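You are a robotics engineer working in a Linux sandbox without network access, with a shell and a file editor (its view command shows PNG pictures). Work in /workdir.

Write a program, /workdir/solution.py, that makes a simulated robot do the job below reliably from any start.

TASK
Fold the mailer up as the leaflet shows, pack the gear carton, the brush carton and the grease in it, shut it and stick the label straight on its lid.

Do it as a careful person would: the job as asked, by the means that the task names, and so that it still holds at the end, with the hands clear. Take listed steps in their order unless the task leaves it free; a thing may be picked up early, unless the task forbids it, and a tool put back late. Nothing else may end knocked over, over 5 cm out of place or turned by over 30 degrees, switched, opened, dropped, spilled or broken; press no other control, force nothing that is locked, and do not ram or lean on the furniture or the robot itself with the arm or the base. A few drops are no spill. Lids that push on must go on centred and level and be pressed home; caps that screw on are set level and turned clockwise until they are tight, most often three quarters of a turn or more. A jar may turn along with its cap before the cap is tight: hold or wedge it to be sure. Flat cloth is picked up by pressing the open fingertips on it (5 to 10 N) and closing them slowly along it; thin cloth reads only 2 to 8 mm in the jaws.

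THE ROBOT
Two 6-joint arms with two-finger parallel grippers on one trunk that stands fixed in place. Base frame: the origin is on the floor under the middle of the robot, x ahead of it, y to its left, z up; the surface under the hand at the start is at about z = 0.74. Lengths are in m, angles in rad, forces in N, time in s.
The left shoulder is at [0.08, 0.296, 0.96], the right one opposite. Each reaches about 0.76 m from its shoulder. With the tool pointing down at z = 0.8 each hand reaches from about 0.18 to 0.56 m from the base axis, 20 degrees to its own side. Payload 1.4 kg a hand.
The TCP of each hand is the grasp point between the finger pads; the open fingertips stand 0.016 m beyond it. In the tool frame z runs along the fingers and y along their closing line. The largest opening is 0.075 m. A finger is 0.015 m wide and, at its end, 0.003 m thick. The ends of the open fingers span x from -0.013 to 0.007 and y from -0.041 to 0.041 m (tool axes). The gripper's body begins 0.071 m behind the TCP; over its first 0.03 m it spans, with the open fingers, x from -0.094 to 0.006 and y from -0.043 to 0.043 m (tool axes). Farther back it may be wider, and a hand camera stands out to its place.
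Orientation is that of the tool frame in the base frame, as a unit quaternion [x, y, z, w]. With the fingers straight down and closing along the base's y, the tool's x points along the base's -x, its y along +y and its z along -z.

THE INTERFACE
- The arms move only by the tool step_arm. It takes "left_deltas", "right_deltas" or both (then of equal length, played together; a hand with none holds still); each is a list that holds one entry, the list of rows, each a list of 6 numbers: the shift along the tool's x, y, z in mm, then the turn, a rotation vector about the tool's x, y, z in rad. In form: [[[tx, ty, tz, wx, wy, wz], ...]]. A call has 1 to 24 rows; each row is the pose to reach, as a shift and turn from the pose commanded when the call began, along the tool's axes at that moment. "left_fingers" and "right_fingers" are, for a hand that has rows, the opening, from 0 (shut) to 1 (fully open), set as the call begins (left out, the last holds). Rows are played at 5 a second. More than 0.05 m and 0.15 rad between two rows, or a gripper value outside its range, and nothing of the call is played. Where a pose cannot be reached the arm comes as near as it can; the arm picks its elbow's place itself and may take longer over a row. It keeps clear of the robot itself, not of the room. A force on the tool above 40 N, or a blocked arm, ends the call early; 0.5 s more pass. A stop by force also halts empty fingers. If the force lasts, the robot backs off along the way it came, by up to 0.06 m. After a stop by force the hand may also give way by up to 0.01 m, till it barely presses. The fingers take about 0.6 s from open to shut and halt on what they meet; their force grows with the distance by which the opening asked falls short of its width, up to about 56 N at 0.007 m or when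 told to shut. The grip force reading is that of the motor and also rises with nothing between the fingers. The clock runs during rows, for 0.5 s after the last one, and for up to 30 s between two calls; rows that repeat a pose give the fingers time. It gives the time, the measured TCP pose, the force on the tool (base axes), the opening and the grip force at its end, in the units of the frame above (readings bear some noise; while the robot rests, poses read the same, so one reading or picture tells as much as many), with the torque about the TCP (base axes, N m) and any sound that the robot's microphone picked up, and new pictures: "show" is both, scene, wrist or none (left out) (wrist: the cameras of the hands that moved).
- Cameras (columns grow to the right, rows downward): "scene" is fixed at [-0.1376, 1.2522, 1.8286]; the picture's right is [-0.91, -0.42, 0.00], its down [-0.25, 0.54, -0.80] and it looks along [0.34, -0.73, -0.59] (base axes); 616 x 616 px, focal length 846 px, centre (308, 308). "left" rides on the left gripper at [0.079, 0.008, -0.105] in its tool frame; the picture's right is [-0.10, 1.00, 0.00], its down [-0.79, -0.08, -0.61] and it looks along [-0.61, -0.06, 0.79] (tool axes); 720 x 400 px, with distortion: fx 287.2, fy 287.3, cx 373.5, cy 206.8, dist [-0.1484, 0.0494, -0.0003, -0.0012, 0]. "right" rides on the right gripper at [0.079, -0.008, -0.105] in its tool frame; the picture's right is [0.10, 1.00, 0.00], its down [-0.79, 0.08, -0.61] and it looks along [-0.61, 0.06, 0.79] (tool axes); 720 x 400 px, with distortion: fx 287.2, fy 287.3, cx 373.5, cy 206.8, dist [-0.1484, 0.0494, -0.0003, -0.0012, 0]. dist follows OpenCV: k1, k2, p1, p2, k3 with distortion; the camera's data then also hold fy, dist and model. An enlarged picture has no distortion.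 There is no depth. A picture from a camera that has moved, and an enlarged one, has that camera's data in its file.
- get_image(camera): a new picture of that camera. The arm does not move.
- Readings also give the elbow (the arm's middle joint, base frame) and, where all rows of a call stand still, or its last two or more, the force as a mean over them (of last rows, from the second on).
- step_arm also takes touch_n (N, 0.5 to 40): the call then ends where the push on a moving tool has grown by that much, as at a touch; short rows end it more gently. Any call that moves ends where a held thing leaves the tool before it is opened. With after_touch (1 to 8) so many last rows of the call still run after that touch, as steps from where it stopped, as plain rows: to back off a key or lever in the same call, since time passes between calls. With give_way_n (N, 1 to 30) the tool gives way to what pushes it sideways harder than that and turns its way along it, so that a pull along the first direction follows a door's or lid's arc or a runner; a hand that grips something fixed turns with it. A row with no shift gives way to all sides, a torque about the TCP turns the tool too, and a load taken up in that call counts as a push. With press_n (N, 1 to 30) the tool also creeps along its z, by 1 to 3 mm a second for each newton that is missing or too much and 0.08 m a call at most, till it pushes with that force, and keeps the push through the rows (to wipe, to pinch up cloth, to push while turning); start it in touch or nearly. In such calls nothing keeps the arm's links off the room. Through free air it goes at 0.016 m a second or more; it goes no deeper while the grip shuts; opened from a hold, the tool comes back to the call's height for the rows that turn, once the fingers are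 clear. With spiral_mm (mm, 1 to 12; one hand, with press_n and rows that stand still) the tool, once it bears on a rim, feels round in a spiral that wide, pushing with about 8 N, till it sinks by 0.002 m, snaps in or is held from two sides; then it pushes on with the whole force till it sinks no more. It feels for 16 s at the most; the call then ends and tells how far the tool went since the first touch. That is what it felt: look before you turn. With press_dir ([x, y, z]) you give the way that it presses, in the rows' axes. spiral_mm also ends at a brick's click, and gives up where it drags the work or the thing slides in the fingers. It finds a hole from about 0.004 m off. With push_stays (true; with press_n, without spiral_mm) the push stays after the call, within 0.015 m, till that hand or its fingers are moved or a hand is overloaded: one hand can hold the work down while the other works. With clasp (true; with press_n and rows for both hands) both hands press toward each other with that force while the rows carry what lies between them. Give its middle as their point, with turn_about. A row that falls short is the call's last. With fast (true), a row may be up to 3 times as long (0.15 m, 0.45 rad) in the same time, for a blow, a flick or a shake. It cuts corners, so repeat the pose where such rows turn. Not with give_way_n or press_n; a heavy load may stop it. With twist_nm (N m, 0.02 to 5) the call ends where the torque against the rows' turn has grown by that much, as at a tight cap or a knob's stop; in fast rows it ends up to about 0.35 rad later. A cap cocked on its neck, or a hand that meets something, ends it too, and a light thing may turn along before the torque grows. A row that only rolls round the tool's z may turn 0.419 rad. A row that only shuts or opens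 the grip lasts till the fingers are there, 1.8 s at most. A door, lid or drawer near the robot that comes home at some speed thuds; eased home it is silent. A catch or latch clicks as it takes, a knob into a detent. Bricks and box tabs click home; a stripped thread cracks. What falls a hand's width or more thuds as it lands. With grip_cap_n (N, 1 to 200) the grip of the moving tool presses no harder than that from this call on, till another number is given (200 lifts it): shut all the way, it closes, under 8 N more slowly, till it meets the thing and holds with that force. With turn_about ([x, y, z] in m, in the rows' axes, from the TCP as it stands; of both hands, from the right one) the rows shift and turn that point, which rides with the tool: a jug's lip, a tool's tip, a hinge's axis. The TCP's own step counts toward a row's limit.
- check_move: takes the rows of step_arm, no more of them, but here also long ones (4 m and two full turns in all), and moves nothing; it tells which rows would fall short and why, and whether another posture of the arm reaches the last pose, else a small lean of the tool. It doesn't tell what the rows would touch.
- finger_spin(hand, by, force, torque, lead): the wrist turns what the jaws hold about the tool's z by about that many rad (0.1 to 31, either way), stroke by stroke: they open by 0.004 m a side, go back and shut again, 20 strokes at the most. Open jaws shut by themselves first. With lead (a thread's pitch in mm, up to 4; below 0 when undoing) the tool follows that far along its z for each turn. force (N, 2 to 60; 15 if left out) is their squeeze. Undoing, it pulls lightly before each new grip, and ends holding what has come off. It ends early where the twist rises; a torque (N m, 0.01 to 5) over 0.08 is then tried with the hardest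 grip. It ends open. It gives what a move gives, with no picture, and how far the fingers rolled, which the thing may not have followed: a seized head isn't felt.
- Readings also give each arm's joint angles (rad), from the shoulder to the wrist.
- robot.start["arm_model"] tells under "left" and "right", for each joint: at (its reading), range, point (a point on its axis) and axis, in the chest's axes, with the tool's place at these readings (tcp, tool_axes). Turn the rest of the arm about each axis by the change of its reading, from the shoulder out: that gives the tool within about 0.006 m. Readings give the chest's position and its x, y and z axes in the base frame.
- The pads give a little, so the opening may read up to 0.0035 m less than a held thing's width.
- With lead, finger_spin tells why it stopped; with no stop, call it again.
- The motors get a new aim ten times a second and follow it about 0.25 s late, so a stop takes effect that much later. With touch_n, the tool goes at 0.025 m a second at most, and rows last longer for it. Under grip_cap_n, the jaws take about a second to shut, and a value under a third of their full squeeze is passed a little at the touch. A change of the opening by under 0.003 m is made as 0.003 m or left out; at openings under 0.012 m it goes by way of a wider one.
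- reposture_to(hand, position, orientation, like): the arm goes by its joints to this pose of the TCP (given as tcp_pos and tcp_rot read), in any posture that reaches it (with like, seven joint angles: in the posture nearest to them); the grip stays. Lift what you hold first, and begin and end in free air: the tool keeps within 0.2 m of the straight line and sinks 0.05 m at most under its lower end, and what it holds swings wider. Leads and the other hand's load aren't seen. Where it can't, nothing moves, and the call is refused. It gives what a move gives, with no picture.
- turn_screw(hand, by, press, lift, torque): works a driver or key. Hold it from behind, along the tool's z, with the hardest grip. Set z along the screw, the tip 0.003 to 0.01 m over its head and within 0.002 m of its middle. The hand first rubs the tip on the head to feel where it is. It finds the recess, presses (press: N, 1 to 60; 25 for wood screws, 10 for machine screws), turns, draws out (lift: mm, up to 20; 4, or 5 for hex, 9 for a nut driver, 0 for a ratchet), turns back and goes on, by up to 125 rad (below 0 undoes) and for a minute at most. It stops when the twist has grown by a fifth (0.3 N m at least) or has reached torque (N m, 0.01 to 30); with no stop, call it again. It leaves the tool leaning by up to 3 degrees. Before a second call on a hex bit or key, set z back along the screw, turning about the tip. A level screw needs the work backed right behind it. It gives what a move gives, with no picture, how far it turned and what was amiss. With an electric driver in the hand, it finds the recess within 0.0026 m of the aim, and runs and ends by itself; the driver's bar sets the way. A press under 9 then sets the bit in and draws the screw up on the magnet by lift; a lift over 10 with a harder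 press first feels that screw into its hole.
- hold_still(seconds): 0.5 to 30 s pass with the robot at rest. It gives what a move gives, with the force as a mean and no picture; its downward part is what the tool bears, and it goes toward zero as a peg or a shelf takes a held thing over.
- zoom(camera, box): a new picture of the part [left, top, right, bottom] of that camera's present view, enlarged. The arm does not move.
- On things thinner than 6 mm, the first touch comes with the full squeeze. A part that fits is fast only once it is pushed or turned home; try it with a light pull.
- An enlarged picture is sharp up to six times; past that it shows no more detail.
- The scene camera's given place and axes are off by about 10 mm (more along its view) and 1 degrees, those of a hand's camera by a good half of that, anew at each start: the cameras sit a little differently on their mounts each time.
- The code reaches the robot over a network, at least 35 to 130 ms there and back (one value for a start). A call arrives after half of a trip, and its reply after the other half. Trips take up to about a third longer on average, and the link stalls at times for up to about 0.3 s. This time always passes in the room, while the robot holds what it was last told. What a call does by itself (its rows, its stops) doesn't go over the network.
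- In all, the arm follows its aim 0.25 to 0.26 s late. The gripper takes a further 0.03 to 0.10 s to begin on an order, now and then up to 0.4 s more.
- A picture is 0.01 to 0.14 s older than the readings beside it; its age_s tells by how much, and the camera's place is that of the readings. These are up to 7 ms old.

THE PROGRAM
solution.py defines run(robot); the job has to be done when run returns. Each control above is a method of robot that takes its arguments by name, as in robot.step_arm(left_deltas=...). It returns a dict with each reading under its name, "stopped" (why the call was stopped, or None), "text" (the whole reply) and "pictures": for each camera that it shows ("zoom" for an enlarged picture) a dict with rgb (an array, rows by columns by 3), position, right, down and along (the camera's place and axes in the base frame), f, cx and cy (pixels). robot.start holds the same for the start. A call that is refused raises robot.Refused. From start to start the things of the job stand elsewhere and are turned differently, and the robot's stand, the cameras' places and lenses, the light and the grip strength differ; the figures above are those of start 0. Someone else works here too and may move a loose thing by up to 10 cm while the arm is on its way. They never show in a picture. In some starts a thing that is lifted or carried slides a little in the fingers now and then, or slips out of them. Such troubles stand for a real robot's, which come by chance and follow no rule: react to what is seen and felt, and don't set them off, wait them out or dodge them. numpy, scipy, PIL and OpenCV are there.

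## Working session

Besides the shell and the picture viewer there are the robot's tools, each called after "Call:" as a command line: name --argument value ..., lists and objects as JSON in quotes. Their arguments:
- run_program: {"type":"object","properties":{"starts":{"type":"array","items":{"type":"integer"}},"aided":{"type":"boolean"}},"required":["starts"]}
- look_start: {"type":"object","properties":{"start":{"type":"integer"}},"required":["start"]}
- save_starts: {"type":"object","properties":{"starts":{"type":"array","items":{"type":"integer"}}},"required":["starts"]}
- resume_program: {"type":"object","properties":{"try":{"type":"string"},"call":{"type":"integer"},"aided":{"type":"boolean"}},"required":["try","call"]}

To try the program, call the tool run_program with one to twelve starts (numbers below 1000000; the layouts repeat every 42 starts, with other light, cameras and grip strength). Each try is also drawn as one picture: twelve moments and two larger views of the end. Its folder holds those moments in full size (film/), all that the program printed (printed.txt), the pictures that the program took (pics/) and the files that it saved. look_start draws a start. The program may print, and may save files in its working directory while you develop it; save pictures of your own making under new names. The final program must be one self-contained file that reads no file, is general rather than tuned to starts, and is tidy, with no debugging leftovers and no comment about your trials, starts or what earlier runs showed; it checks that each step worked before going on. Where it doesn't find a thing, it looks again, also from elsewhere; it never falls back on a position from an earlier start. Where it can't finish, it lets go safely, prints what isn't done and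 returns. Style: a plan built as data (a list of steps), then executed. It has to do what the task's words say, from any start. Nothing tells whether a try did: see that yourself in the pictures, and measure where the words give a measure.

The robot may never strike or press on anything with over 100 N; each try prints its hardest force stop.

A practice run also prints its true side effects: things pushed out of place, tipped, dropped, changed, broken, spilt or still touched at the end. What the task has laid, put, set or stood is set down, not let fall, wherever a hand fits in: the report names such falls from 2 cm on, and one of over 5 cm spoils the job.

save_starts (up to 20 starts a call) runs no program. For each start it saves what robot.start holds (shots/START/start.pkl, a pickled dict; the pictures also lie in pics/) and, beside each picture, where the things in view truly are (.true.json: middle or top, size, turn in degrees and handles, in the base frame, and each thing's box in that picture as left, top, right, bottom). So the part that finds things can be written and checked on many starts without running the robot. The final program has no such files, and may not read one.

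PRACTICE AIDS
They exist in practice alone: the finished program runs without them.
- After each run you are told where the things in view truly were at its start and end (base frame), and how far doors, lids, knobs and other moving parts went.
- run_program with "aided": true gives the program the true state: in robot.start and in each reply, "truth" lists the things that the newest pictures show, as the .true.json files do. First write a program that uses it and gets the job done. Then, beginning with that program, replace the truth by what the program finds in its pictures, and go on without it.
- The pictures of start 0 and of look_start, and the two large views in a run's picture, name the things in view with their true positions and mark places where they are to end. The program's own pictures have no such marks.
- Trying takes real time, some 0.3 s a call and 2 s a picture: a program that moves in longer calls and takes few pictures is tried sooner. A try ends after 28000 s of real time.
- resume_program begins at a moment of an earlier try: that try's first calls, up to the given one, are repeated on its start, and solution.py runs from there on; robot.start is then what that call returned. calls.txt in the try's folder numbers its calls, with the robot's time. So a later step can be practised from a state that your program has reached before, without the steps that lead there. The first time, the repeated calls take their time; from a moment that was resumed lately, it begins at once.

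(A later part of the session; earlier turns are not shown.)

```bash
cd /workdir; cat src/a_math.py src/b_card.py src/d_arm.py
```

```text
import re
from collections import namedtuple
from contextlib import suppress
from copy import copy
from functools import partial
from itertools import product
from itertools import combinations

import cv2
import numpy as np
from scipy.ndimage import minimum_filter
from scipy.spatial.transform import Rotation

MM = 1e-3
HANDS = ("left", "right")
UP = np.array([0.0, 0.0, 1.0])
BENCH = 0.74


def other_hand(name):
    return HANDS[1 - HANDS.index(name)]


# ---------------------------------------------------------------- poses

def turn(vector):
    """Rotation matrix of a rotation vector."""
    return cv2.Rodrigues(np.asarray(vector, float))[0]


def rotvec(matrix):
    return Rotation.from_matrix(matrix).as_rotvec()


def pose(position=(0, 0, 0), rotation=None):
    out = np.eye(4)
    out[:3, 3] = position
    if rotation is not None:
        out[:3, :3] = rotation
    return out


def inverse(frame):
    return pose(-frame[:3, :3].T @ frame[:3, 3], frame[:3, :3].T)


def apply(frame, points):
    return np.asarray(points, float) @ frame[:3, :3].T + frame[:3, 3]


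def nudge(six):
    """Pose made of a shift and a rotation vector."""
    return pose(six[:3], turn(six[3:]))


def twist(frame):
    return np.r_[frame[:3, 3], rotvec(frame[:3, :3])]


def hinge(point, axis, angle):
    rotation = turn(np.asarray(axis, float) * angle)
    return pose(point - rotation @ point, rotation)


def blend(a, b, share):
    step = rotvec(a[:3, :3].T @ b[:3, :3])
    return pose(a[:3, 3] + share * (b[:3, 3] - a[:3, 3]), a[:3, :3] @ turn(step * share))


def unit(vector):
    vector = np.asarray(vector, float)
    return vector / np.linalg.norm(vector, axis=-1, keepdims=True)


def flat_pose(x, y, yaw, z=0.0):
    return pose([x, y, z], turn(UP * yaw))


def heading(frame):
    return np.arctan2(frame[1, 0], frame[0, 0])


def wrap(angle, period=2 * np.pi):
    return (angle + period / 2) % period - period / 2


class Chain:
    """Kinematics of one arm in the base frame."""

    def __init__(self, model, chest):
        self.used = [k for k, axis in enumerate(model["axis"]) if np.any(axis)]
        self.axis = unit(np.array(model["axis"])[self.used] @ chest[:3, :3].T)
        self.point = apply(chest, np.array(model["point"])[self.used])
        self.at = np.array(model["at"])[self.used]
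        self.low, self.high = np.array(model["range"])[self.used].T
        u, _, vt = np.linalg.svd(np.array(model["tool_axes"]).T)
        self.tool = chest @ pose(model["tcp"], u @ vt)

    def forward(self, q):
        """Tool pose, and a point on and the direction of each joint's axis."""
        frame, points, axes = np.eye(4), [], []
        for point, axis, angle in zip(self.point, self.axis, q - self.at):
            points.append(apply(frame, point))
            axes.append(frame[:3, :3] @ axis)
            frame = frame @ hinge(point, axis, angle)
        return frame @ self.tool, np.array(points), np.array(axes)

    def solve(self, target, q):
        """Joint angles near q for a tool pose, and their distance from the joints' ends."""
        q = np.array(q, float)
        for _ in range(40):
            tool, points, axes = self.forward(q)
            error = np.r_[target[:3, 3] - tool[:3, 3], 0.2 * rotvec(target[:3, :3] @ tool[:3, :3].T)]
            if np.linalg.norm(error) < 2e-5:
                return q, min((q - self.low).min(), (self.high - q).min())
            jacobian = np.vstack([np.cross(axes, tool[:3, 3] - points).T, 0.2 * axes.T])
            step = np.linalg.solve(jacobian.T @ jacobian + 1e-5 * np.eye(6), jacobian.T @ error)
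            q += step * min(1.0, 0.4 / np.abs(step).max())
        return q, -1.0


# ---------------------------------------------------------------- the mailer's cutting pattern
# Box frame: x to the box's right, y from its front to its back, z up, origin in the middle of the floor panel.

CARD = 2.8 * MM
HALF_LENGTH, HALF_DEPTH, WALL = 93.2, 56.5, 58.0


def _mirror(points, sx=1, sy=1):
    points = [(sx * x, sy * y) for x, y in points]
    return points if sx * sy > 0 else points[::-1]


def _symmetric(right_half):
    return right_half + _mirror(right_half, sx=-1)


def _pattern():
    """name: (parent, point on the crease, crease axis, outline), in mm, outlines anticlockwise."""
    notch = [(9.3 * np.sin(a), -113.9 + 9.3 * np.cos(a)) for a in np.linspace(0.15, np.pi / 2, 5)]
    ear = [(90, 59.4), (136.8, 59.4), (141, 63.6), (141, 96.4), (116.6, 110.3), (90, 112)]
    outer = [(93.2, -56.5), (97.5, -57.5), (151.3, -57.5), (151.3, 57.5), (97.5, 57.5), (93.2, 56.5)]
    top = [(151.3, -53.5), (158.1, -53.2), (158.1, 53.2), (151.3, 53.5)]
    tabs = [(212.3, -50.5), (212.3, -40.2), (215.2, -38.5), (215.2, -20.5), (212.3, -18.6)]
    inner = [(158.1, -53.2)] + tabs + _mirror(tabs, sy=-1) + [(158.1, 53.2)]
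    wing = [(82.2, 117.1), (89.2, 118.2), (97.9, 122), (106.3, 128.4), (114.5, 137.8), (122.6, 149.2),
            (130.5, 163.1), (130.5, 199.9), (82.2, 217.3)]
    tuck = [(77.2, 224.2), (77.2, 253.2), (75.8, 261.9), (70.8, 269.4), (63.7, 274.1), (54.5, 275.5)]
    panels = {
        "floor": (None, None, None, _symmetric([(93.2, -56.5), (93.2, 56.5)])),
        "front": ("floor", (0, -56.5), (-1, 0), _symmetric(notch + [(90, -113.9), (90, -56.5)])),
        "back": ("floor", (0, 56.5), (1, 0), _symmetric([(90, 56.5), (90, 114.5)])),
        "lid": ("back", (0, 114.5), (1, 0), _symmetric([(82.2, 114.5), (82.2, 224.2)])),
        "tuck": ("lid", (0, 224.2), (1, 0), _symmetric(tuck)),
    }
    for s, side in ((1, "right"), (-1, "left")):
        axis = (0, -s)
        panels[side + " front ear"] = ("front", (90 * s, 0), axis, _mirror(ear, s, -1))
        panels[side + " back ear"] = ("back", (90 * s, 0), axis, _mirror(ear, s))
        panels[side + " outer"] = ("floor", (93.2 * s, 0), axis, _mirror(outer, s))
        panels[side + " top"] = (side + " outer", (151.3 * s, 0), axis, _mirror(top, s))
        panels[side + " inner"] = (side + " top", (158.1 * s, 0), axis, _mirror(inner, s))
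        panels[side + " wing"] = ("lid", (82.2 * s, 0), axis, _mirror(wing, s))
    return panels


PANELS = _pattern()
CREASES = [name for name in PANELS if name != "floor"]
SLOTS = [_mirror([(83.8, 17.8), (88.3, 17.8), (88.3, 41.3), (83.8, 41.3)], sx, sy)
         for sx in (1, -1) for sy in (1, -1)]


def panel_frames(angles):
    """For crease angles in degrees: each panel's map from the flat pattern to the box frame."""
    frames = {"floor": np.eye(4)}
    for name in CREASES:
        parent, point, axis, _ = PANELS[name]
        fold = hinge(np.r_[point, 0] * MM, np.r_[axis, 0], np.radians(angles.get(name, 0.0)))
        frames[name] = frames[parent] @ fold
    return frames


def _inside(outline, points):
    """Which of these 2-D points lie within the polygon."""
    a = np.asarray(outline, float)
    b = np.roll(a, -1, 0)
    x, y = points[:, :1], points[:, 1:2]
    rise = np.where(b[:, 1] == a[:, 1], 1e-9, b[:, 1] - a[:, 1])
    crossing = ((a[:, 1] > y) != (b[:, 1] > y)) & (x < a[:, 0] + (y - a[:, 1]) * (b[:, 0] - a[:, 0]) / rise)
    return crossing.sum(1) % 2 == 1


def _edge_samples(outline, spacing):
    """Points along a polygon and their outward normals."""
    a = np.asarray(outline, float)
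    points, normals = [], []
    for p, q in zip(a, np.roll(a, -1, 0)):
        count = int(np.linalg.norm(q - p) / spacing)
        for k in range(count):
            points.append(p + (q - p) * (k + 0.5) / count)
            normals.append(unit([q[1] - p[1], p[0] - q[0]]))
    return np.reshape(points, (-1, 2)), np.reshape(normals, (-1, 2))


def _blank_rim(spacing=4.0):
    """The flat blank's free edges, slots included, on its upper face."""
    points, normals = [], []
    for *_, outline in PANELS.values():
        p, n = _edge_samples(outline, spacing)
        free = ~np.any([_inside(other[3], p + gap * n) for other in PANELS.values() for gap in (1, 4, 7)], 0)
        points.append(p[free])
        normals.append(n[free])
    for slot in SLOTS:
        p, n = _edge_samples(slot, spacing)
        points.append(p)
        normals.append(-n)
    points, normals = np.vstack(points), np.vstack(normals)
    return np.c_[points * MM, np.full(len(points), CARD / 2)], np.c_[normals, np.zeros(len(points))]


RIM_POINTS, RIM_NORMALS = _blank_rim()


def _pattern_map():
    """The flat pattern in cells of 1 mm, holding each panel's number."""
    cells = np.full((600, 600), -1, np.int32)
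    for number, (*_, outline) in enumerate(PANELS.values()):
        cv2.fillPoly(cells, [np.round((np.array(outline) + 299.5) * 16).astype(np.int32)], number, shift=4)
    return cells


PATTERN = _pattern_map()


def panel_stack(angles):
    return np.array(list(panel_frames(angles).values()))


def card_hits(stack, eye, points):
    """The first panel on the line of sight through each point (-1 for none), and how far behind the point it is."""
    axes = stack[:, :3, :3].astype(np.float32)
    rays = (points - eye).astype(np.float32)
    near, along = (eye - stack[:, None, :3, 3]).astype(np.float32) @ axes, rays @ axes
    share = -near[..., 2] / np.where(np.abs(along[..., 2]) < 1e-6, 1e-6, along[..., 2])
    columns, rows = (((near[..., k] + share * along[..., k]) * 1000 + 300).clip(0, 599).astype(int) for k in (0, 1))
    share[(share <= 0) | (PATTERN[rows, columns] != np.arange(len(stack))[:, None])] = 99
    first = share.min(0)
    return np.where(first < 99, share.argmin(0), -1), (first - 1) * np.linalg.norm(rays, axis=1)


# ---------------------------------------------------------------- the arms and their errors
# The motors' readings miss the real hand by millimetres and degrees. Each arm gets a model of that:
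# joint offsets, sag, small shifts of each joint's axis and of the camera, fitted to pictures of the blank.

TIP = pose([-0.001, 0, 0.016])
DEG = np.pi / 180
ERROR_MEAN = np.r_[np.zeros(6), np.array([0, 0.03, 0.015, 0.28, 0.46, 0]) * DEG,
                   0, 0, -0.002, 0, -0.85 * DEG, 0, np.zeros(36)]
ERROR_SPREAD = np.r_[0.01, 0.01, 0.012, 0.06, 0.035, 0.045, np.array([1e-3, 0.02, 0.02, 0.06, 0.08, 1e-3]) * DEG,
                     0.014, 0.005, 0.003, 0.004, 0.005, 0.01,
                     np.ravel([[shift * MM] * 3 + [6e-4] * 3 for shift in (0.3, 1.8, 2.2, 0.5, 0.6)]),
                     [0.0045] * 3, [0.004] * 3]
PLAY = np.array([0, 0, 0, 0.1, 0.07, 0]) * DEG
STIFFNESS = np.array([80.0, 80, 80, 10, 10, 10])
FRICTION = np.array([0.13, 0.23, 0.18, 0.1, 0.25, 0.18]) * DEG
NO_PUSH = np.zeros(3)


class Failed(Exception):
    """A step did not work out."""


class Arm:
    def __init__(self, name, start):
        self.name = name
        self.side = 1 if name == "left" else -1
        chest = pose(start["chest position"], turn(rotvec(np.array(start["chest axes"]).T)))
        self.chain = Chain(start["arm_model"][name], chest)
        self.real = Chain(start["arm_model"][name], chest)
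        self.linkage = Linkage(self.chain)
        self.take_reading(start)
        self.mount = inverse(self.read) @ View(start["pictures"][name]).frame
        self.set_errors(ERROR_MEAN.copy())
        self.resync()

    def take_reading(self, reply):
        rotation = Rotation.from_quat(reply[self.name + "_tcp_rot"]).as_matrix()
        self.read = pose(reply[self.name + "_tcp_pos"], rotation)
        self.q = self.chain.solve(self.read, np.array(reply[self.name + "_joint angles"])[self.chain.used])[0]
        self.width = reply[self.name + "_gripper_width"]

    def resync(self):
        """Take the present pose for the commanded one."""
        self.command, self.q_command, self.q_aim, self.lead = self.read, self.q, self.q, np.zeros(6)
        self.aim, self.push = self.tip, NO_PUSH

    def set_errors(self, errors):
        self.errors = errors
        frame = np.eye(4)
        for k, (point, axis) in enumerate(zip(self.chain.point, self.chain.axis)):
            frame = frame @ pose(point) @ nudge(errors[12 + 6 * k:18 + 6 * k]) @ pose(-point)
            self.real.point[k], self.real.axis[k] = apply(frame, point), frame[:3, :3] @ axis
            frame = frame @ hinge(point, axis, errors[k])
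        self.real.tool = frame @ self.chain.tool @ TIP
        self.camera = inverse(TIP) @ self.mount @ nudge(errors[-6:])

    def weight_torques(self, q):
        tool, points, axes = self.chain.forward(q)
        centres = [(points[k] + points[k + 1]) / 2 for k in (1, 2, 3)] + [points[5], apply(tool, [-0.04, 0, -0.1])]
        torques = np.zeros(6)
        for k, (centre, mass) in enumerate(zip(centres, (1.2, 1.0, 0.45, 0.4, 0.7)), 2):
            lever = centre - points[:k]
            torques[:k] -= 9.81 * mass * (axes[:k, 0] * lever[:, 1] - axes[:k, 1] * lever[:, 0])
        return torques

    def sag(self, q):
        torques = self.weight_torques(q)
        return self.errors[6:12] * torques + PLAY * np.tanh(torques / 0.05)

    def tip_at(self, q):
        """Real pose of the fingertips' middle for these joint readings."""
        return self.real.forward(q + self.sag(q))[0]

    @property
    def strain(self):
        """The joints' torques against what the hand touches."""
        return STIFFNESS * (self.q_command - self.lead - self.q)

    @property
    def tip(self):
        return self.tip_at(self.q - self.errors[6:12] * self.strain)

    @property
    def posture(self):
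        """The real joint angles."""
        return self.q + self.errors[:6] + self.sag(self.q)

    def levers(self, q):
        """Joint torques for each newton at the fingertips."""
        tool, points, axes = self.chain.forward(q)
        return np.cross(axes, apply(tool, TIP[:3, 3]) - points)

    @property
    def force(self):
        """The force with which the fingertips push, from the joints' give."""
        weights = 1 / (STIFFNESS * FRICTION.clip(0.2 * DEG))
        return np.linalg.lstsq(self.levers(self.q) * weights[:, None], self.strain * weights, rcond=None)[0]

    def joints_for(self, tip, near):
        """Joint readings that bring the real fingertips to this pose, and their margin to the joints' ends."""
        q, margin = self.real.solve(tip, near)
        return q - self.sag(q), margin

    def order(self, q, push):
        """The tool pose to command next, leading the joints by their friction and by their give under the push."""
        self.lead = np.clip(self.lead + 2 * (q - self.q_aim), -FRICTION, FRICTION)
        self.q_aim, self.aim, self.push = q, self.tip_at(q), push
        self.q_command = q + self.lead + (1 / STIFFNESS + self.errors[6:12]) * (self.levers(q) @ push)
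        self.command = self.chain.forward(self.q_command)[0]
        return self.command

    def camera_model(self, q):
        """The real camera pose, with its derivatives (in its own axes) by the errors and by the joints."""
        tip, points, axes = self.real.forward(q + self.sag(q))
        frame = tip @ self.camera
        back, lever = frame[:3, :3].T, frame[:3, 3] - points
        joints = np.vstack([back @ np.cross(axes, lever).T, back @ axes.T])
        columns = [joints, joints * self.weight_torques(q)]
        link = np.eye(3)
        for k in range(6):
            columns.append(np.block([[back @ link, back @ np.cross(link.T, lever[k]).T],
                                     [np.zeros((3, 3)), back @ link]]))
            link = turn(axes[k] * (q[k] - self.chain.at[k] + self.errors[k])) @ link
        return frame, np.hstack(columns + [np.eye(6)]), joints


class Survey:
    """Fits both arms' errors, the scene camera's pose and the blank's places to all sightings of the flat blank."""

    def __init__(self, arms, scene_frame):
        self.arms, self.given = arms, scene_frame
        self.scene_error = np.zeros(6)
        self.places, self.sightings = [], []

    @property
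    def scene(self):
        return self.given @ nudge(self.scene_error)

    def blank(self, index=-1):
        return flat_pose(*self.places[index], BENCH + CARD / 2)

    def new_place(self, frame):
        self.places.append(np.r_[frame[:2, 3], heading(frame)])

    def add(self, camera, in_box, covariance):
        q = self.arms[camera].q.copy() if camera in HANDS else None
        self.sightings.append((camera, q, len(self.places) - 1, in_box, covariance))

    def solve(self, rounds=3):
        n = len(ERROR_MEAN)
        slots = {"left": slice(0, n), "right": slice(n, 2 * n), "scene": slice(2 * n, 2 * n + 6)}
        spread = np.r_[ERROR_SPREAD, ERROR_SPREAD, [0.01] * 3, [0.012] * 3, np.ones(3 * len(self.places))]
        for _ in range(rounds):
            x = np.r_[self.arms["left"].errors, self.arms["right"].errors, self.scene_error, np.ravel(self.places)]
            normal = np.diag(spread ** -2)
            pull = normal @ (np.r_[ERROR_MEAN, ERROR_MEAN, np.zeros(6), np.ravel(self.places)] - x)
            for camera, q, place, in_box, covariance in self.sightings:
                jacobian = np.zeros((6, len(x)))
                noise = covariance + np.diag([3e-4] * 3 + [6e-4] * 3) ** 2
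                if camera == "scene":
                    frame, jacobian[:, slots[camera]] = self.scene, np.eye(6)
                else:
                    frame, jacobian[:, slots[camera]], joints = self.arms[camera].camera_model(q)
                    noise = noise + (joints * (np.array([1.6, 0.4, 0.1, 0.7, 0.4, 0.3]) * 1e-3) ** 2) @ joints.T
                blank, back = self.blank(place), frame[:3, :3].T
                first = 2 * n + 6 + 3 * place
                jacobian[:3, first:first + 2] = -back[:, :2]
                jacobian[:, first + 2] = -np.r_[back @ np.cross(UP, frame[:3, 3] - blank[:3, 3]), back @ UP]
                error = twist(inverse(frame) @ blank @ in_box)
                weight = np.linalg.inv(noise)
                if len(self.sightings) > 8 and np.linalg.norm(error[:3]) < 0.015:
                    weight /= 1 + error @ weight @ error / 40
                normal += jacobian.T @ weight @ jacobian
                pull += jacobian.T @ weight @ error
            x += np.linalg.solve(normal, pull)
            for name in HANDS:
                self.arms[name].set_errors(x[slots[name]])
            self.scene_error, self.places = x[slots["scene"]], list(x[2 * n + 6:].reshape(-1, 3))
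        self.covariance = np.linalg.inv(normal)
        for arm in self.arms.values():
            arm.aim = arm.tip_at(arm.q_aim)


def tool_axes(facing, lean=0.0, towards=0.0):
    """Fingers down with the camera looking to the heading facing, then the tips leant out to a heading (degrees)."""
    upright = turn(UP * facing * DEG) @ np.diag([-1.0, 1.0, -1.0])
    return turn(np.array([np.sin(towards * DEG), -np.cos(towards * DEG), 0]) * lean * DEG) @ upright


def waypoints(path):
    """A path as a list of (pose, push)."""
    return [point if isinstance(point, tuple) else (point, NO_PUSH)
            for point in (path if isinstance(path, list) else [path])]


class Rig:
    """The robot, driven by real fingertip poses."""

    def __init__(self, robot):
        self.robot = robot
        self.arms = {name: Arm(name, robot.start) for name in HANDS}
        self.reply, self.clicks = robot.start, 0

    def note(self, reply):
        self.reply = reply
        self.clicks += reply["text"].count("click")
        for arm in self.arms.values():
            arm.take_reading(reply)
        return reply

    def look(self, camera):
        return View(self.robot.get_image(camera=camera)["pictures"][camera])

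    def zoom(self, camera, box):
        return View(self.robot.zoom(camera=camera, box=[int(v) for v in box])["pictures"]["zoom"])

    def rows(self, paths, pace):
        """Each hand's joints and push, row by row, with a pause at sharp corners, which the arms would cut."""
        paths = {name: waypoints(path) for name, path in paths.items()}
        last = {name: (self.arms[name].aim, self.arms[name].push) for name in paths}
        joints = {name: self.arms[name].q_aim for name in paths}
        rows, speeds = [], {name: np.zeros(3) for name in paths}
        for k in range(max(len(path) for path in paths.values())):
            goal = {name: path[min(k, len(path) - 1)] for name, path in paths.items()}
            count = 1
            for name in paths:
                step = twist(inverse(last[name][0]) @ goal[name][0])
                needs = (np.linalg.norm(step[:3]) / pace, np.linalg.norm(step[3:]) / min(0.11, 10 * pace),
                         np.linalg.norm(goal[name][1] - last[name][1]) / 2.5)
                count = max(count, int(np.ceil(max(needs) - 0.05)))
            before, speeds = speeds, {name: (goal[name][0] - last[name][0])[:3, 3] / count for name in paths}
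            if any(np.linalg.norm(old) > 0.011 and old @ new < 0.7 * np.linalg.norm(old) * np.linalg.norm(new)
                   for old, new in zip(before.values(), speeds.values())):
                rows.append(rows[-1])
            for share in np.arange(1, count + 1) / count:
                row = {}
                for name in paths:
                    (a, push_a), (b, push_b) = last[name], goal[name]
                    joints[name], margin = self.arms[name].joints_for(blend(a, b, share), joints[name])
                    if margin < 0.03:
                        raise Failed(f"the {name} hand can't reach {np.round(b[:3, 3], 3)}")
                    row[name] = joints[name], push_a + share * (push_b - push_a)
                rows.append(row)
            last = goal
        return rows

    def move(self, paths, pace=0.03, fingers=None, rest=1, carrying=False, **options):
        """Follow lists of fingertip poses, each with a push if need be, at pace metres a row.
        Card that brushes both fingers passes for a held thing; unless carrying, its leaving stops nothing."""
        rows, brushes = self.rows(paths, pace), 4
        rows += [rows[-1]] * rest
        for name, width in (fingers or {}).items():
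            options[name + "_fingers"] = float(np.clip(width / 0.075, 0, 1))
        while rows:
            size = int(np.ceil(len(rows) / np.ceil(len(rows) / 24)))
            for name in rows[0]:
                arm = self.arms[name]
                origin = inverse(arm.command)
                deltas = [twist(origin @ arm.order(*row[name])) for row in rows[:size]]
                options[name + "_deltas"] = [np.round(np.array(deltas) / [MM, MM, MM, 1, 1, 1], 5).tolist()]
            reply = self.note(self.robot.step_arm(**options))
            stop, short = reply["stopped"], [name for name in paths if name + " hand out of reach" in reply["text"]]
            if short and not stop:
                for name in short:
                    self.arms[name].resync()
                raise Failed(f"the {short[0]} hand fell short of its path")
            if stop:
                idle = {name: (arm.aim, arm.push) for name, arm in self.arms.items() if name not in paths}
                for arm in self.arms.values():
                    arm.resync()
                row = re.search(r"row (\d+)", stop)
                if carrying or not row or "left the tool" not in stop or not brushes:
                    raise Failed(stop)
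                size, brushes = max(int(row.group(1)) - 1, 0), brushes - 1
                goal = {name: (self.arms[name].tip_at(q), push) for name, (q, push) in rows[size].items()}
                self.move({**goal, **idle}, 0.02, rest=0)
            rows = rows[size:]
        return reply

    def wait(self, seconds):
        self.note(self.robot.hold_still(seconds=seconds))

    def settle(self, name, target, push):
        """Bring a hand onto the target in spite of the joints' friction: along its push, if it has one."""
        arm = self.arms[name]
        for _ in range(3):
            miss = (target - arm.tip)[:3, 3]
            if push.any():
                miss = unit(push) * np.clip(miss @ unit(push), -0.006, 0.006)
            if np.linalg.norm(miss) < 0.8 * MM:
                break
            self.move({name: (pose(arm.aim[:3, 3] + miss, target[:3, :3]), push)}, 0.007)
```

```bash
cd /workdir; cat src/e_body.py src/f_hand.py
```

```text
# ---------------------------------------------------------------- the arms' bulk, for many postures at once
# Link axes are those of the level posture: x along the link, y to the left, z up. Balls are (x, y, z, radius) in mm.

LEVEL = np.array([0, 0, np.pi / 2, 0, np.pi / 2, 0])
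LEAST_ELBOW = 0.55
LEVEL_TOOL = np.array([[0.0, 0, 1], [0, 1, 0], [-1, 0, 0]])
FOREARM = np.array([(0, y, 0, 42) for y in (-12, 12)] + [(x, 0, 60, 42) for x in (30, 80, 130)]
                   + [(175, 0, 60, 40), (210, 0, 60, 36)] + [(245, y, 60, 35) for y in (-12, 12)]) * MM
WRIST = np.array([(35, 0, 40, 28), (74, 0, 50, 31), (74, 0, 75, 31), (74, 0, 0, 33)]) * MM
PALM = np.array([(-44, 0, z, 32) for z in (-130, -157)]
                + [(x, y, -100, 17) for x in (-82, -56, -30, -4) for y in (-31, 0, 31)]
                + [(82, 0, -122, 22), (20, 0, -133, 10), (45, 0, -133, 10)]) * MM
FINGER = np.array([(0, 0, -4, 4), (-10, 0, -14, 5), (3, 0, -14, 5), (-26, 2, -30, 7), (-12, 2, -30, 7), (2, 2, -30, 7),
                   (-42, 5, -48, 10), (-20, 5, -48, 10), (0, 5, -48, 10),
                   (-82, 10, -72, 14), (-56, 10, -70, 14), (-30, 10, -70, 14), (-4, 10, -70, 14)]) * MM
UPPER_ARM = np.array([(0, 0, z, 40) for z in np.linspace(-40, 220, 6)]) * MM
ARM_BALLS = len(FOREARM) + len(WRIST)


def turns(axis, angles):
    """Rotation matrices about one of the three axes."""
    out = np.zeros(np.shape(angles) + (3, 3))
    i, j = (axis + 1) % 3, (axis + 2) % 3
    out[..., axis, axis] = 1
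    out[..., i, i] = out[..., j, j] = np.cos(angles)
    out[..., j, i] = np.sin(angles)
    out[..., i, j] = -out[..., j, i]
    return out


def flat_poses(places):
    """Box frames on the bench from rows of x, y and heading."""
    places = np.asarray(places, float)
    out = np.zeros(places.shape[:-1] + (4, 4))
    out[..., :3, :3], out[..., :2, 3], out[..., 2:, 3] = turns(2, places[..., 2]), places[..., :2], (BENCH + CARD / 2, 1)
    return out


def hand_balls(width):
    finger = FINGER + [0, width / 2, 0, 0]
    return np.vstack([PALM, finger, finger * [1, -1, 1, 1]])


def placed(balls, origin, axes):
    """Balls of a link in the base frame, for many poses of the link."""
    out = np.empty((len(origin), len(balls), 4), np.float32)
    out[..., :3], out[..., 3] = balls[:, :3] @ axes.swapaxes(1, 2) + origin[:, None], balls[:, 3]
    return out


class Linkage:
    """An arm's kinematics in closed form. Places in the arm's upright plane are complex: out + i up."""

    def __init__(self, chain):
        tool, points, axes = chain.forward(LEVEL)
        self.signs = np.round([axes[0, 2], 1, 1, 1, axes[4, 2], axes[5, 0]])
        self.foot, self.low, self.high = points[0, :2], chain.low.copy(), chain.high
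        self.low[2] = LEAST_ELBOW
        plane = points[:, 0] - self.foot[0] + 1j * points[:, 2]
        self.shoulder, self.upper, self.fore = plane[1], plane[2] - plane[1], plane[3] - plane[2]
        self.neck = plane[4].real - plane[3].real
        self.wrist = apply(inverse(tool @ TIP), [points[4, 0], points[5, 1], points[5, 2]])

    def joints(self, tips):
        """Joint angles for fingertip poses; nan where they are too far."""
        wrist = tips[:, :3, :3] @ self.wrist + tips[:, :3, 3]
        out = wrist[:, :2] - self.foot
        swing = np.arctan2(out[:, 1], out[:, 0])
        rest = turns(2, -swing) @ tips[:, :3, :3] @ LEVEL_TOOL.T
        dip = wrap(np.arctan2(-rest[:, 2, 0], rest[:, 0, 0]) - 1) + 1
        goal = np.hypot(*out.T) + 1j * wrist[:, 2] - self.neck * np.exp(-1j * dip) - self.shoulder
        cosine = (abs(goal) ** 2 - abs(self.upper) ** 2 - abs(self.fore) ** 2) / (2 * abs(self.upper * self.fore))
        elbow = np.arccos(np.where(abs(cosine) < 0.96, cosine, np.nan)) + np.angle(self.fore / self.upper)
        lift = np.angle(self.upper + self.fore * np.exp(-1j * elbow)) - np.angle(goal)
        return LEVEL + self.signs * np.c_[swing, lift, elbow, dip - lift - elbow, np.arcsin(rest[:, 1, 0].clip(-1, 1)),
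                                          np.arctan2(-rest[:, 1, 2], rest[:, 1, 1])]

    def links(self, q):
        """Origins and axes of the upper arm, forearm, wrist and fingertips."""
        swing, lift, elbow, bend, tilt, roll = ((q - LEVEL) * self.signs).T
        plane = turns(2, swing)
        dips = np.cumsum([lift, elbow, bend], 0)
        steps = [self.shoulder + 0 * lift] + [link * np.exp(-1j * dip) for link, dip in zip((self.upper, self.fore, self.neck), dips)]
        origins = [plane[:, :, 0] * at.real[:, None] + np.c_[np.tile(self.foot, (len(q), 1)), at.imag]
                   for at in np.cumsum(steps, 0)]
        axes = [plane @ turns(1, dip) for dip in dips]
        axes.append(axes[2] @ turns(2, tilt) @ turns(0, roll) @ LEVEL_TOOL)
        origins[3] = origins[3] - axes[3] @ self.wrist
        return list(zip(origins, axes))

    def tips(self, q):
        out = np.tile(np.eye(4), (len(q), 1, 1))
        out[:, :3, 3], out[:, :3, :3] = self.links(q)[3]
        return out

    def balls(self, q, hand, whole=False):
        """The arm with this hand as balls in the base frame: forearm and wrist first."""
        upper, fore, wrist, tip = self.links(q)
        parts = [placed(FOREARM, *fore), placed(WRIST, *wrist), placed(hand, *tip)]
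        return np.concatenate(parts + ([placed(UPPER_ARM, *upper)] if whole else []), 1)

    def leeway(self, q):
        return np.nan_to_num(np.minimum(q - self.low, self.high - q).min(-1), nan=-1.0)


class Block:
    """A box-shaped obstacle."""

    def __init__(self, frame, low, high):
        self.frame, self.half = frame @ pose((np.array(low) + high) / 2), (np.array(high) - low) / 2

    @property
    def top(self):
        return self.frame[2, 3] + np.abs(self.frame[2, :3]) @ self.half

    def distances(self, points):
        """Signed distances of points, given as three rows."""
        back = inverse(self.frame).astype(np.float32)
        out = np.abs(back[:3, :3] @ points + back[:3, 3:]) - self.half.astype(np.float32)[:, None]
        inside = np.minimum(out.max(0), 0)
        np.maximum(out, 0, out=out)
        return np.sqrt(np.einsum("ij,ij->j", out, out)) + inside


def least_gaps(blocks, balls):
    """For each set of balls, the least gap to these blocks."""
    points = np.ascontiguousarray(balls[..., :3].reshape(-1, 3).T, np.float32)
    least = np.ones(points.shape[1], np.float32)
    for block in blocks:
        np.minimum(least, block.distances(points), out=least)
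    return (least.reshape(balls.shape[:2]) - balls[..., 3]).min(1)


def ball_gaps(a, b):
    """For each pair of sets of balls, the least gap between them."""
    squares = (a[..., :3] ** 2).sum(-1)[:, :, None] + (b[..., :3] ** 2).sum(-1)[:, None] - 2 * a[..., :3] @ b[..., :3].swapaxes(1, 2)
    return (np.sqrt(np.abs(squares)) - a[:, :, None, 3] - b[:, None, :, 3]).min((1, 2))


def balls_hide(balls, eyes, points):
    """For each eye with its set of balls, which points lie behind a ball."""
    rays, centres = points - eyes[:, None], balls[..., :3] - eyes[:, None]
    lengths = (rays ** 2).sum(-1)[..., None]
    along = rays @ centres.swapaxes(1, 2)
    share = (along / lengths).clip(0, 1)
    return ((centres ** 2).sum(-1)[:, None] - 2 * share * along + share ** 2 * lengths < balls[:, None, :, 3] ** 2).any(-1)


TRUNK = [Block(np.eye(4), (-0.1, -0.43, 0.795), (0.17, 0.43, 0.853)),
         Block(np.eye(4), (-0.09, -0.05, 0.85), (0.03, 0.05, 1.8)),
         Block(np.eye(4), (0.0, 0.245, 0.85), (0.125, 0.355, 1.02)),
         Block(np.eye(4), (0.0, -0.355, 0.85), (0.125, -0.245, 1.02))]


# ---------------------------------------------------------------- moves at the box
# One hand works and the other holds. Moves are written for the box's right side, in mm in the box frame with
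# z above the bench; a Cast gives them to the real hands and mirrors them for the left side.

WORKER, HOLDER = "worker", "holder"
CORNER = (6, 0)
ON_CARD = (0.0005, 0.007)
MIRROR = np.diag([-1.0, 1, 1, 1])


class Move:
    """Paths of the hands, with the pace and the options to play them by. Card and lean tell how the mailer is
    folded and tilted at their end; span is the opening that a good grip then reads. An exact move is corrected
    till it arrives, a firm one must meet resistance, and one with clicks is left out once so many were heard.
    Taps are the offsets at which the fingertips then feel for the floor's slots."""

    def __init__(self, paths, pace=0.03, fingers=None, card=None, lean=None, dwell=0.0,
                 exact=False, firm=False, span=None, clicks=None, taps=(), **options):
        self.paths = {name: waypoints(path) for name, path in paths.items()}
        self.pace, self.fingers, self.card, self.lean, self.dwell = pace, fingers or {}, card or {}, lean, dwell
        self.exact, self.firm, self.span, self.clicks, self.taps, self.options = exact, firm, span, clicks, taps, options


class Cast(namedtuple("Cast", "worker side")):
    """The hand that works, and whether the moves are played as written (1) or mirrored (-1)."""

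    def hand(self, role):
        return self.worker if role == WORKER else other_hand(self.worker)

    def angles(self, angles):
        swap = {"left": "right", "right": "left"} if self.side < 0 else {}
        return {" ".join(swap.get(word, word) for word in name.split()): angle for name, angle in angles.items()}

    def tip(self, tip):
        return tip if self.side > 0 else MIRROR @ tip @ np.diag([1.0, -1, 1, 1])

    def moves(self, moves):
        cast = [copy(move) for move in moves]
        for move in cast:
            move.paths = {self.hand(role): [(self.tip(tip), push * [self.side, 1, 1]) for tip, push in path]
                          for role, path in move.paths.items()}
            move.fingers = {self.hand(role): width for role, width in move.fingers.items()}
            move.card = self.angles(move.card)
        return cast


CASTS = [Cast(hand, side) for hand in HANDS for side in (1, -1)]


def _shut_fingers():
    """Points on the shut fingers in the fingertip frame."""
    sections = np.array([(0, -5, 6, 2.5), (30, -36, 8, 6), (48, -52, 8, 14), (66, -95, 8, 24), (87, -95, 8, 24)])
    points = []
    for up in np.r_[0:30:1.5, 30:88:4]:
        x0, x1, thick = (np.interp(up, sections[:, 0], sections[:, k]) for k in (1, 2, 3))
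        points += [(x, y, -up) for x in np.linspace(x0, x1, 4) for y in (0, thick, -thick)]
    return np.array(points) * MM


SHUT_FINGERS = _shut_fingers()


def hand_axes(facing, pitch=0.0, roll=0.0):
    """Tool axes in the box frame. Facing 0 looks to the back, 90 to the left; pitch leans the fingertips
    the way the hand faces, roll to the left of that."""
    upright = turn(UP * (90 + facing) * DEG) @ np.diag([-1.0, 1.0, -1.0])
    return upright @ turn([-roll * DEG, 0, 0]) @ turn([0, -pitch * DEG, 0])


def hand_at(x, y, z, axes, point=(0, 0)):
    """Fingertip pose in the box frame that puts this point of the fingertips at the place."""
    return pose(np.array([x, y, z]) * MM - UP * CARD / 2, hand_axes(*axes)) @ pose([-point[0] * MM, -point[1] * MM, 0])


def behind(frame, panel, spot, edge, axes):
    """Fingertip pose at which the shut fingers touch a panel's outer face. The tips aim at a spot of the flat
    pattern, or nearer to the edge beyond it where the edge would else meet the fingers high up."""
    for x, y in np.linspace(spot, edge, 30):
        tip = pose(apply(frame, [x * MM, y * MM, 0]), hand_axes(*axes))
        points = apply(inverse(frame) @ tip, SHUT_FINGERS)
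        depth = np.where(_inside(PANELS[panel][3], points[:, :2] / MM), points[:, 2], -1.0)
        if SHUT_FINGERS[depth.argmax(), 2] > -23 * MM:
            break
    tip[:3, 3] -= frame[:3, 2] * (depth.max() + CARD / 2)
    return tip


def shifted(tip, x, y, z):
    return pose(np.array([x, y, z]) * MM) @ tip


def raised(tip, rise):
    return shifted(tip, 0, 0, rise)


def press(newtons):
    return np.array([0.0, 0.0, -newtons])


def slack(path):
    return [tip for tip, _ in path]


def spring_back(peak):
    """The angle that a crease keeps after being folded to this one."""
    return 0.6 * (peak - 8)


def tilted(y, angle):
    """The box tilted about a line on the bench that runs across it."""
    return hinge(np.array([0, y * MM, -CARD / 2]), [1, 0, 0], angle * DEG)


def arc(angles, crease, contact, first, last, force=0.0, grip=0.0):
    """Path that folds a crease from one angle to another by pushing on a panel.
    While the panel is low, a push toward the crease keeps its edge from sliding down the finger."""
    panel, spot, edge, stances = contact
    path = []
    for angle in np.linspace(first, last, int(np.ceil(abs(last - first) / 8)) + 1):
        frame = panel_frames({**angles, crease: angle})[panel]
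        axes = [np.interp(angle, list(stances), values) for values in zip(*stances.values())]
        inward = np.cross(frame[:3, :3] @ np.r_[PANELS[crease][2], 0], frame[:3, 2])
        push = force * frame[:3, 2] + grip * max(np.cos(angle * DEG), 0) * inward
        path.append((behind(frame, panel, spot, edge, axes), push))
    return path


# ---------------------------------------------------------------- ways to hold the mailer

class Hold:
    """Take and leave give a hold's moves; effort is its cost to the router when it's taken just to carry."""
    roles, effort, tip = (HOLDER,), 1.0, None

    def carry(self, shifts):
        """Take the mailer through these shifts of its frame, just off the bench."""
        path = [raised(shift @ self.tip, 6) for shift in [np.eye(4)] + shifts]
        return Move({HOLDER: path + [shifts[-1] @ self.tip]}, 0.012, carrying=True)


class Bridge(Hold):
    """A pinch on the floor's card between two slots, with the fingertips' corners in the slots."""
    effort, span = 1.5, (0.031, 0.037)

    def __init__(self, x):
        self.tip = hand_at(x + 0.8, 0, 0.5, (-90, 32, 0), CORNER)

    def take(self, angles):
        down = raised(self.tip, 1.5)
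        return [Move({HOLDER: [raised(down, 70), raised(down, 8)]}, fingers={HOLDER: 0.048}, grip_cap_n=200),
                Move({HOLDER: raised(down, 3)}, 0.004, taps=(-5, 0.7, 2.2, -0.8, 3.7, -2.3, 5.2, 1.4)),
                Move({HOLDER: (down, press(5))}, fingers={HOLDER: 0.0}, span=self.span, grip_cap_n=30, rest=8),
                Move({HOLDER: self.tip})]

    def leave(self, angles):
        return [Move({HOLDER: self.tip}, fingers={HOLDER: 0.05}, grip_cap_n=200, rest=2),
                Move({HOLDER: [raised(self.tip, 10), raised(self.tip, 70)]}, 0.02)]


class Pin(Hold):
    """Both fingertips press the card on the bench; the press builds up in stages."""

    def __init__(self, tip, width):
        self.tip, self.width = tip, width

    def take(self, angles):
        return [Move({HOLDER: [raised(self.tip, 80), raised(self.tip, 8)]}, fingers={HOLDER: self.width}, grip_cap_n=200),
                Move({HOLDER: self.tip}, 0.006, rest=0)] \
            + [Move({HOLDER: (self.tip, press(force))}, 0.006, firm=True) for force in (5, 10, 15)]

    def leave(self, angles):
        return [Move({HOLDER: [self.tip, raised(self.tip, 8)]}, 0.006), Move({HOLDER: raised(self.tip, 80)})]


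class WallPinch(Hold):
    """A pinch on the front wall, which stands the box firmly on the bench."""
    effort = 0.8
    tip = hand_at(-52, -HALF_DEPTH, 37, (-90, 30, 0))

    def take(self, angles):
        over = shifted(self.tip, 0, -50 * np.cos(angles["front"] * DEG), 0)
        return [Move({HOLDER: [raised(over, 80), raised(over, 30)]}, fingers={HOLDER: 0.032}, grip_cap_n=200),
                Move({HOLDER: over}, 0.01),
                Move({HOLDER: [blend(over, self.tip, 0.5), self.tip]}, 0.002, {HOLDER: 0.0}, {"front": 90}, span=ON_CARD, rest=4),
                Move({HOLDER: (self.tip, press(8))}, 0.005)]

    def leave(self, angles):
        return [Move({HOLDER: self.tip}), Move({HOLDER: self.tip}, fingers={HOLDER: 0.028}, rest=2),
                Move({HOLDER: [raised(self.tip, 30), raised(self.tip, 80)]}, 0.02)]


class TuckPinch(Hold):
    """A pinch on the tuck flap of the upright lid."""
    tip = hand_at(-35, HALF_DEPTH, 190, (-90, 35, 0))

    def bent(self, bend):
        return self.riding({"back": 90, "lid": -bend / 8, "tuck": bend})

    def riding(self, angles):
        return panel_frames(angles)["tuck"] @ inverse(panel_frames({"back": 90})["tuck"]) @ self.tip

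    def take(self, angles):
        over = pose(self.riding(angles)[:3, 3], self.tip[:3, :3])
        return [Move({HOLDER: [shifted(over, -50, 0, 35), shifted(over, -25, 0, 15)]}, fingers={HOLDER: 0.05}, grip_cap_n=200),
                Move({HOLDER: over}, 0.012),
                Move({HOLDER: [blend(over, self.tip, 0.5), self.tip]}, 0.004, {HOLDER: 0.0}, {"lid": 0, "tuck": 0},
                     span=ON_CARD, rest=4),
                Move({HOLDER: (self.tip, press(4))}, 0.005)]

    def leave(self, angles):
        tip = self.bent(angles["tuck"] if angles["tuck"] > 15 else 0)
        return [Move({HOLDER: tip}, 0.012), Move({HOLDER: tip}, fingers={HOLDER: 0.03}, rest=2),
                Move({HOLDER: [tip @ pose([0, 0, -0.06]), shifted(tip, -90, -40, 30)]}, 0.02)]


class Backstop(Hold):
    """A finger behind the back wall, so that the box can be pushed from the front."""
    tip = hand_at(0, HALF_DEPTH + 7, 30, (-90, 30, 0), (0, -21))

    def take(self, angles):
        way = [shifted(self.tip, -150, 15, 90), shifted(self.tip, -40, 15, 30), shifted(self.tip, 0, 8, 0)]
        return [Move({HOLDER: way}, 0.02, {HOLDER: 0.042}, grip_cap_n=200), Move({HOLDER: self.tip}, 0.004)]

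    def leave(self, angles):
        return [Move({HOLDER: [shifted(self.tip, 0, 12, 10), shifted(self.tip, -150, 15, 90)]}, 0.02)]

    def bracing(self, path):
        """The worker's path, with the holder pushing back from behind the box."""
        path = waypoints(path)
        return {WORKER: path, HOLDER: [(self.tip, np.array([0, -push[1], 0])) for _, push in path]}


class Clasp(Hold):
    """Both hands' shut fingers on the ends of the closed box, to slide it."""
    roles = (WORKER, HOLDER)
    tip = hand_at(97.5, 0, 22, (0, 20, 22))

    def paths(self, stages):
        """Both hands' paths through stages of (the box's shift, mm out, mm up, squeeze)."""
        return {role: [(shift @ cast.tip(shifted(self.tip, out, 0, up)), shift[:3, 0] * -cast.side * squeeze)
                       for shift, out, up, squeeze in stages]
                for role, cast in ((WORKER, Cast("right", 1)), (HOLDER, Cast("left", -1)))}

    def take(self, angles):
        return [Move(self.paths([(np.eye(4), 25, 60, 0), (np.eye(4), 12, 0, 0)]), 0.02, {WORKER: 0.0, HOLDER: 0.0}),
                Move(self.paths([(np.eye(4), 0, 0, 0), (np.eye(4), 0, 0, 4)]), 0.005)]

    def carry(self, shifts):
        return Move(self.paths([(shift, 0, 0, 4) for shift in shifts]), 0.008)

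    def leave(self, angles):
        return [Move(self.paths([(np.eye(4), 0, 0, 0), (np.eye(4), 15, 0, 0), (np.eye(4), 25, 60, 0)]), 0.012)]


BRIDGES = [Bridge(86), Bridge(-86)]
FLOOR_PIN = Pin(hand_at(-30, 29, 3, (-90, 35, 0), CORNER), 0.044)
FLAP_PIN = Pin(hand_at(-190, 0, 3, (0, 15, 0), CORNER), 0.036)
WALL_PINCH, TUCK_PINCH, BACKSTOP, CLASP = WallPinch(), TuckPinch(), Backstop(), Clasp()
```

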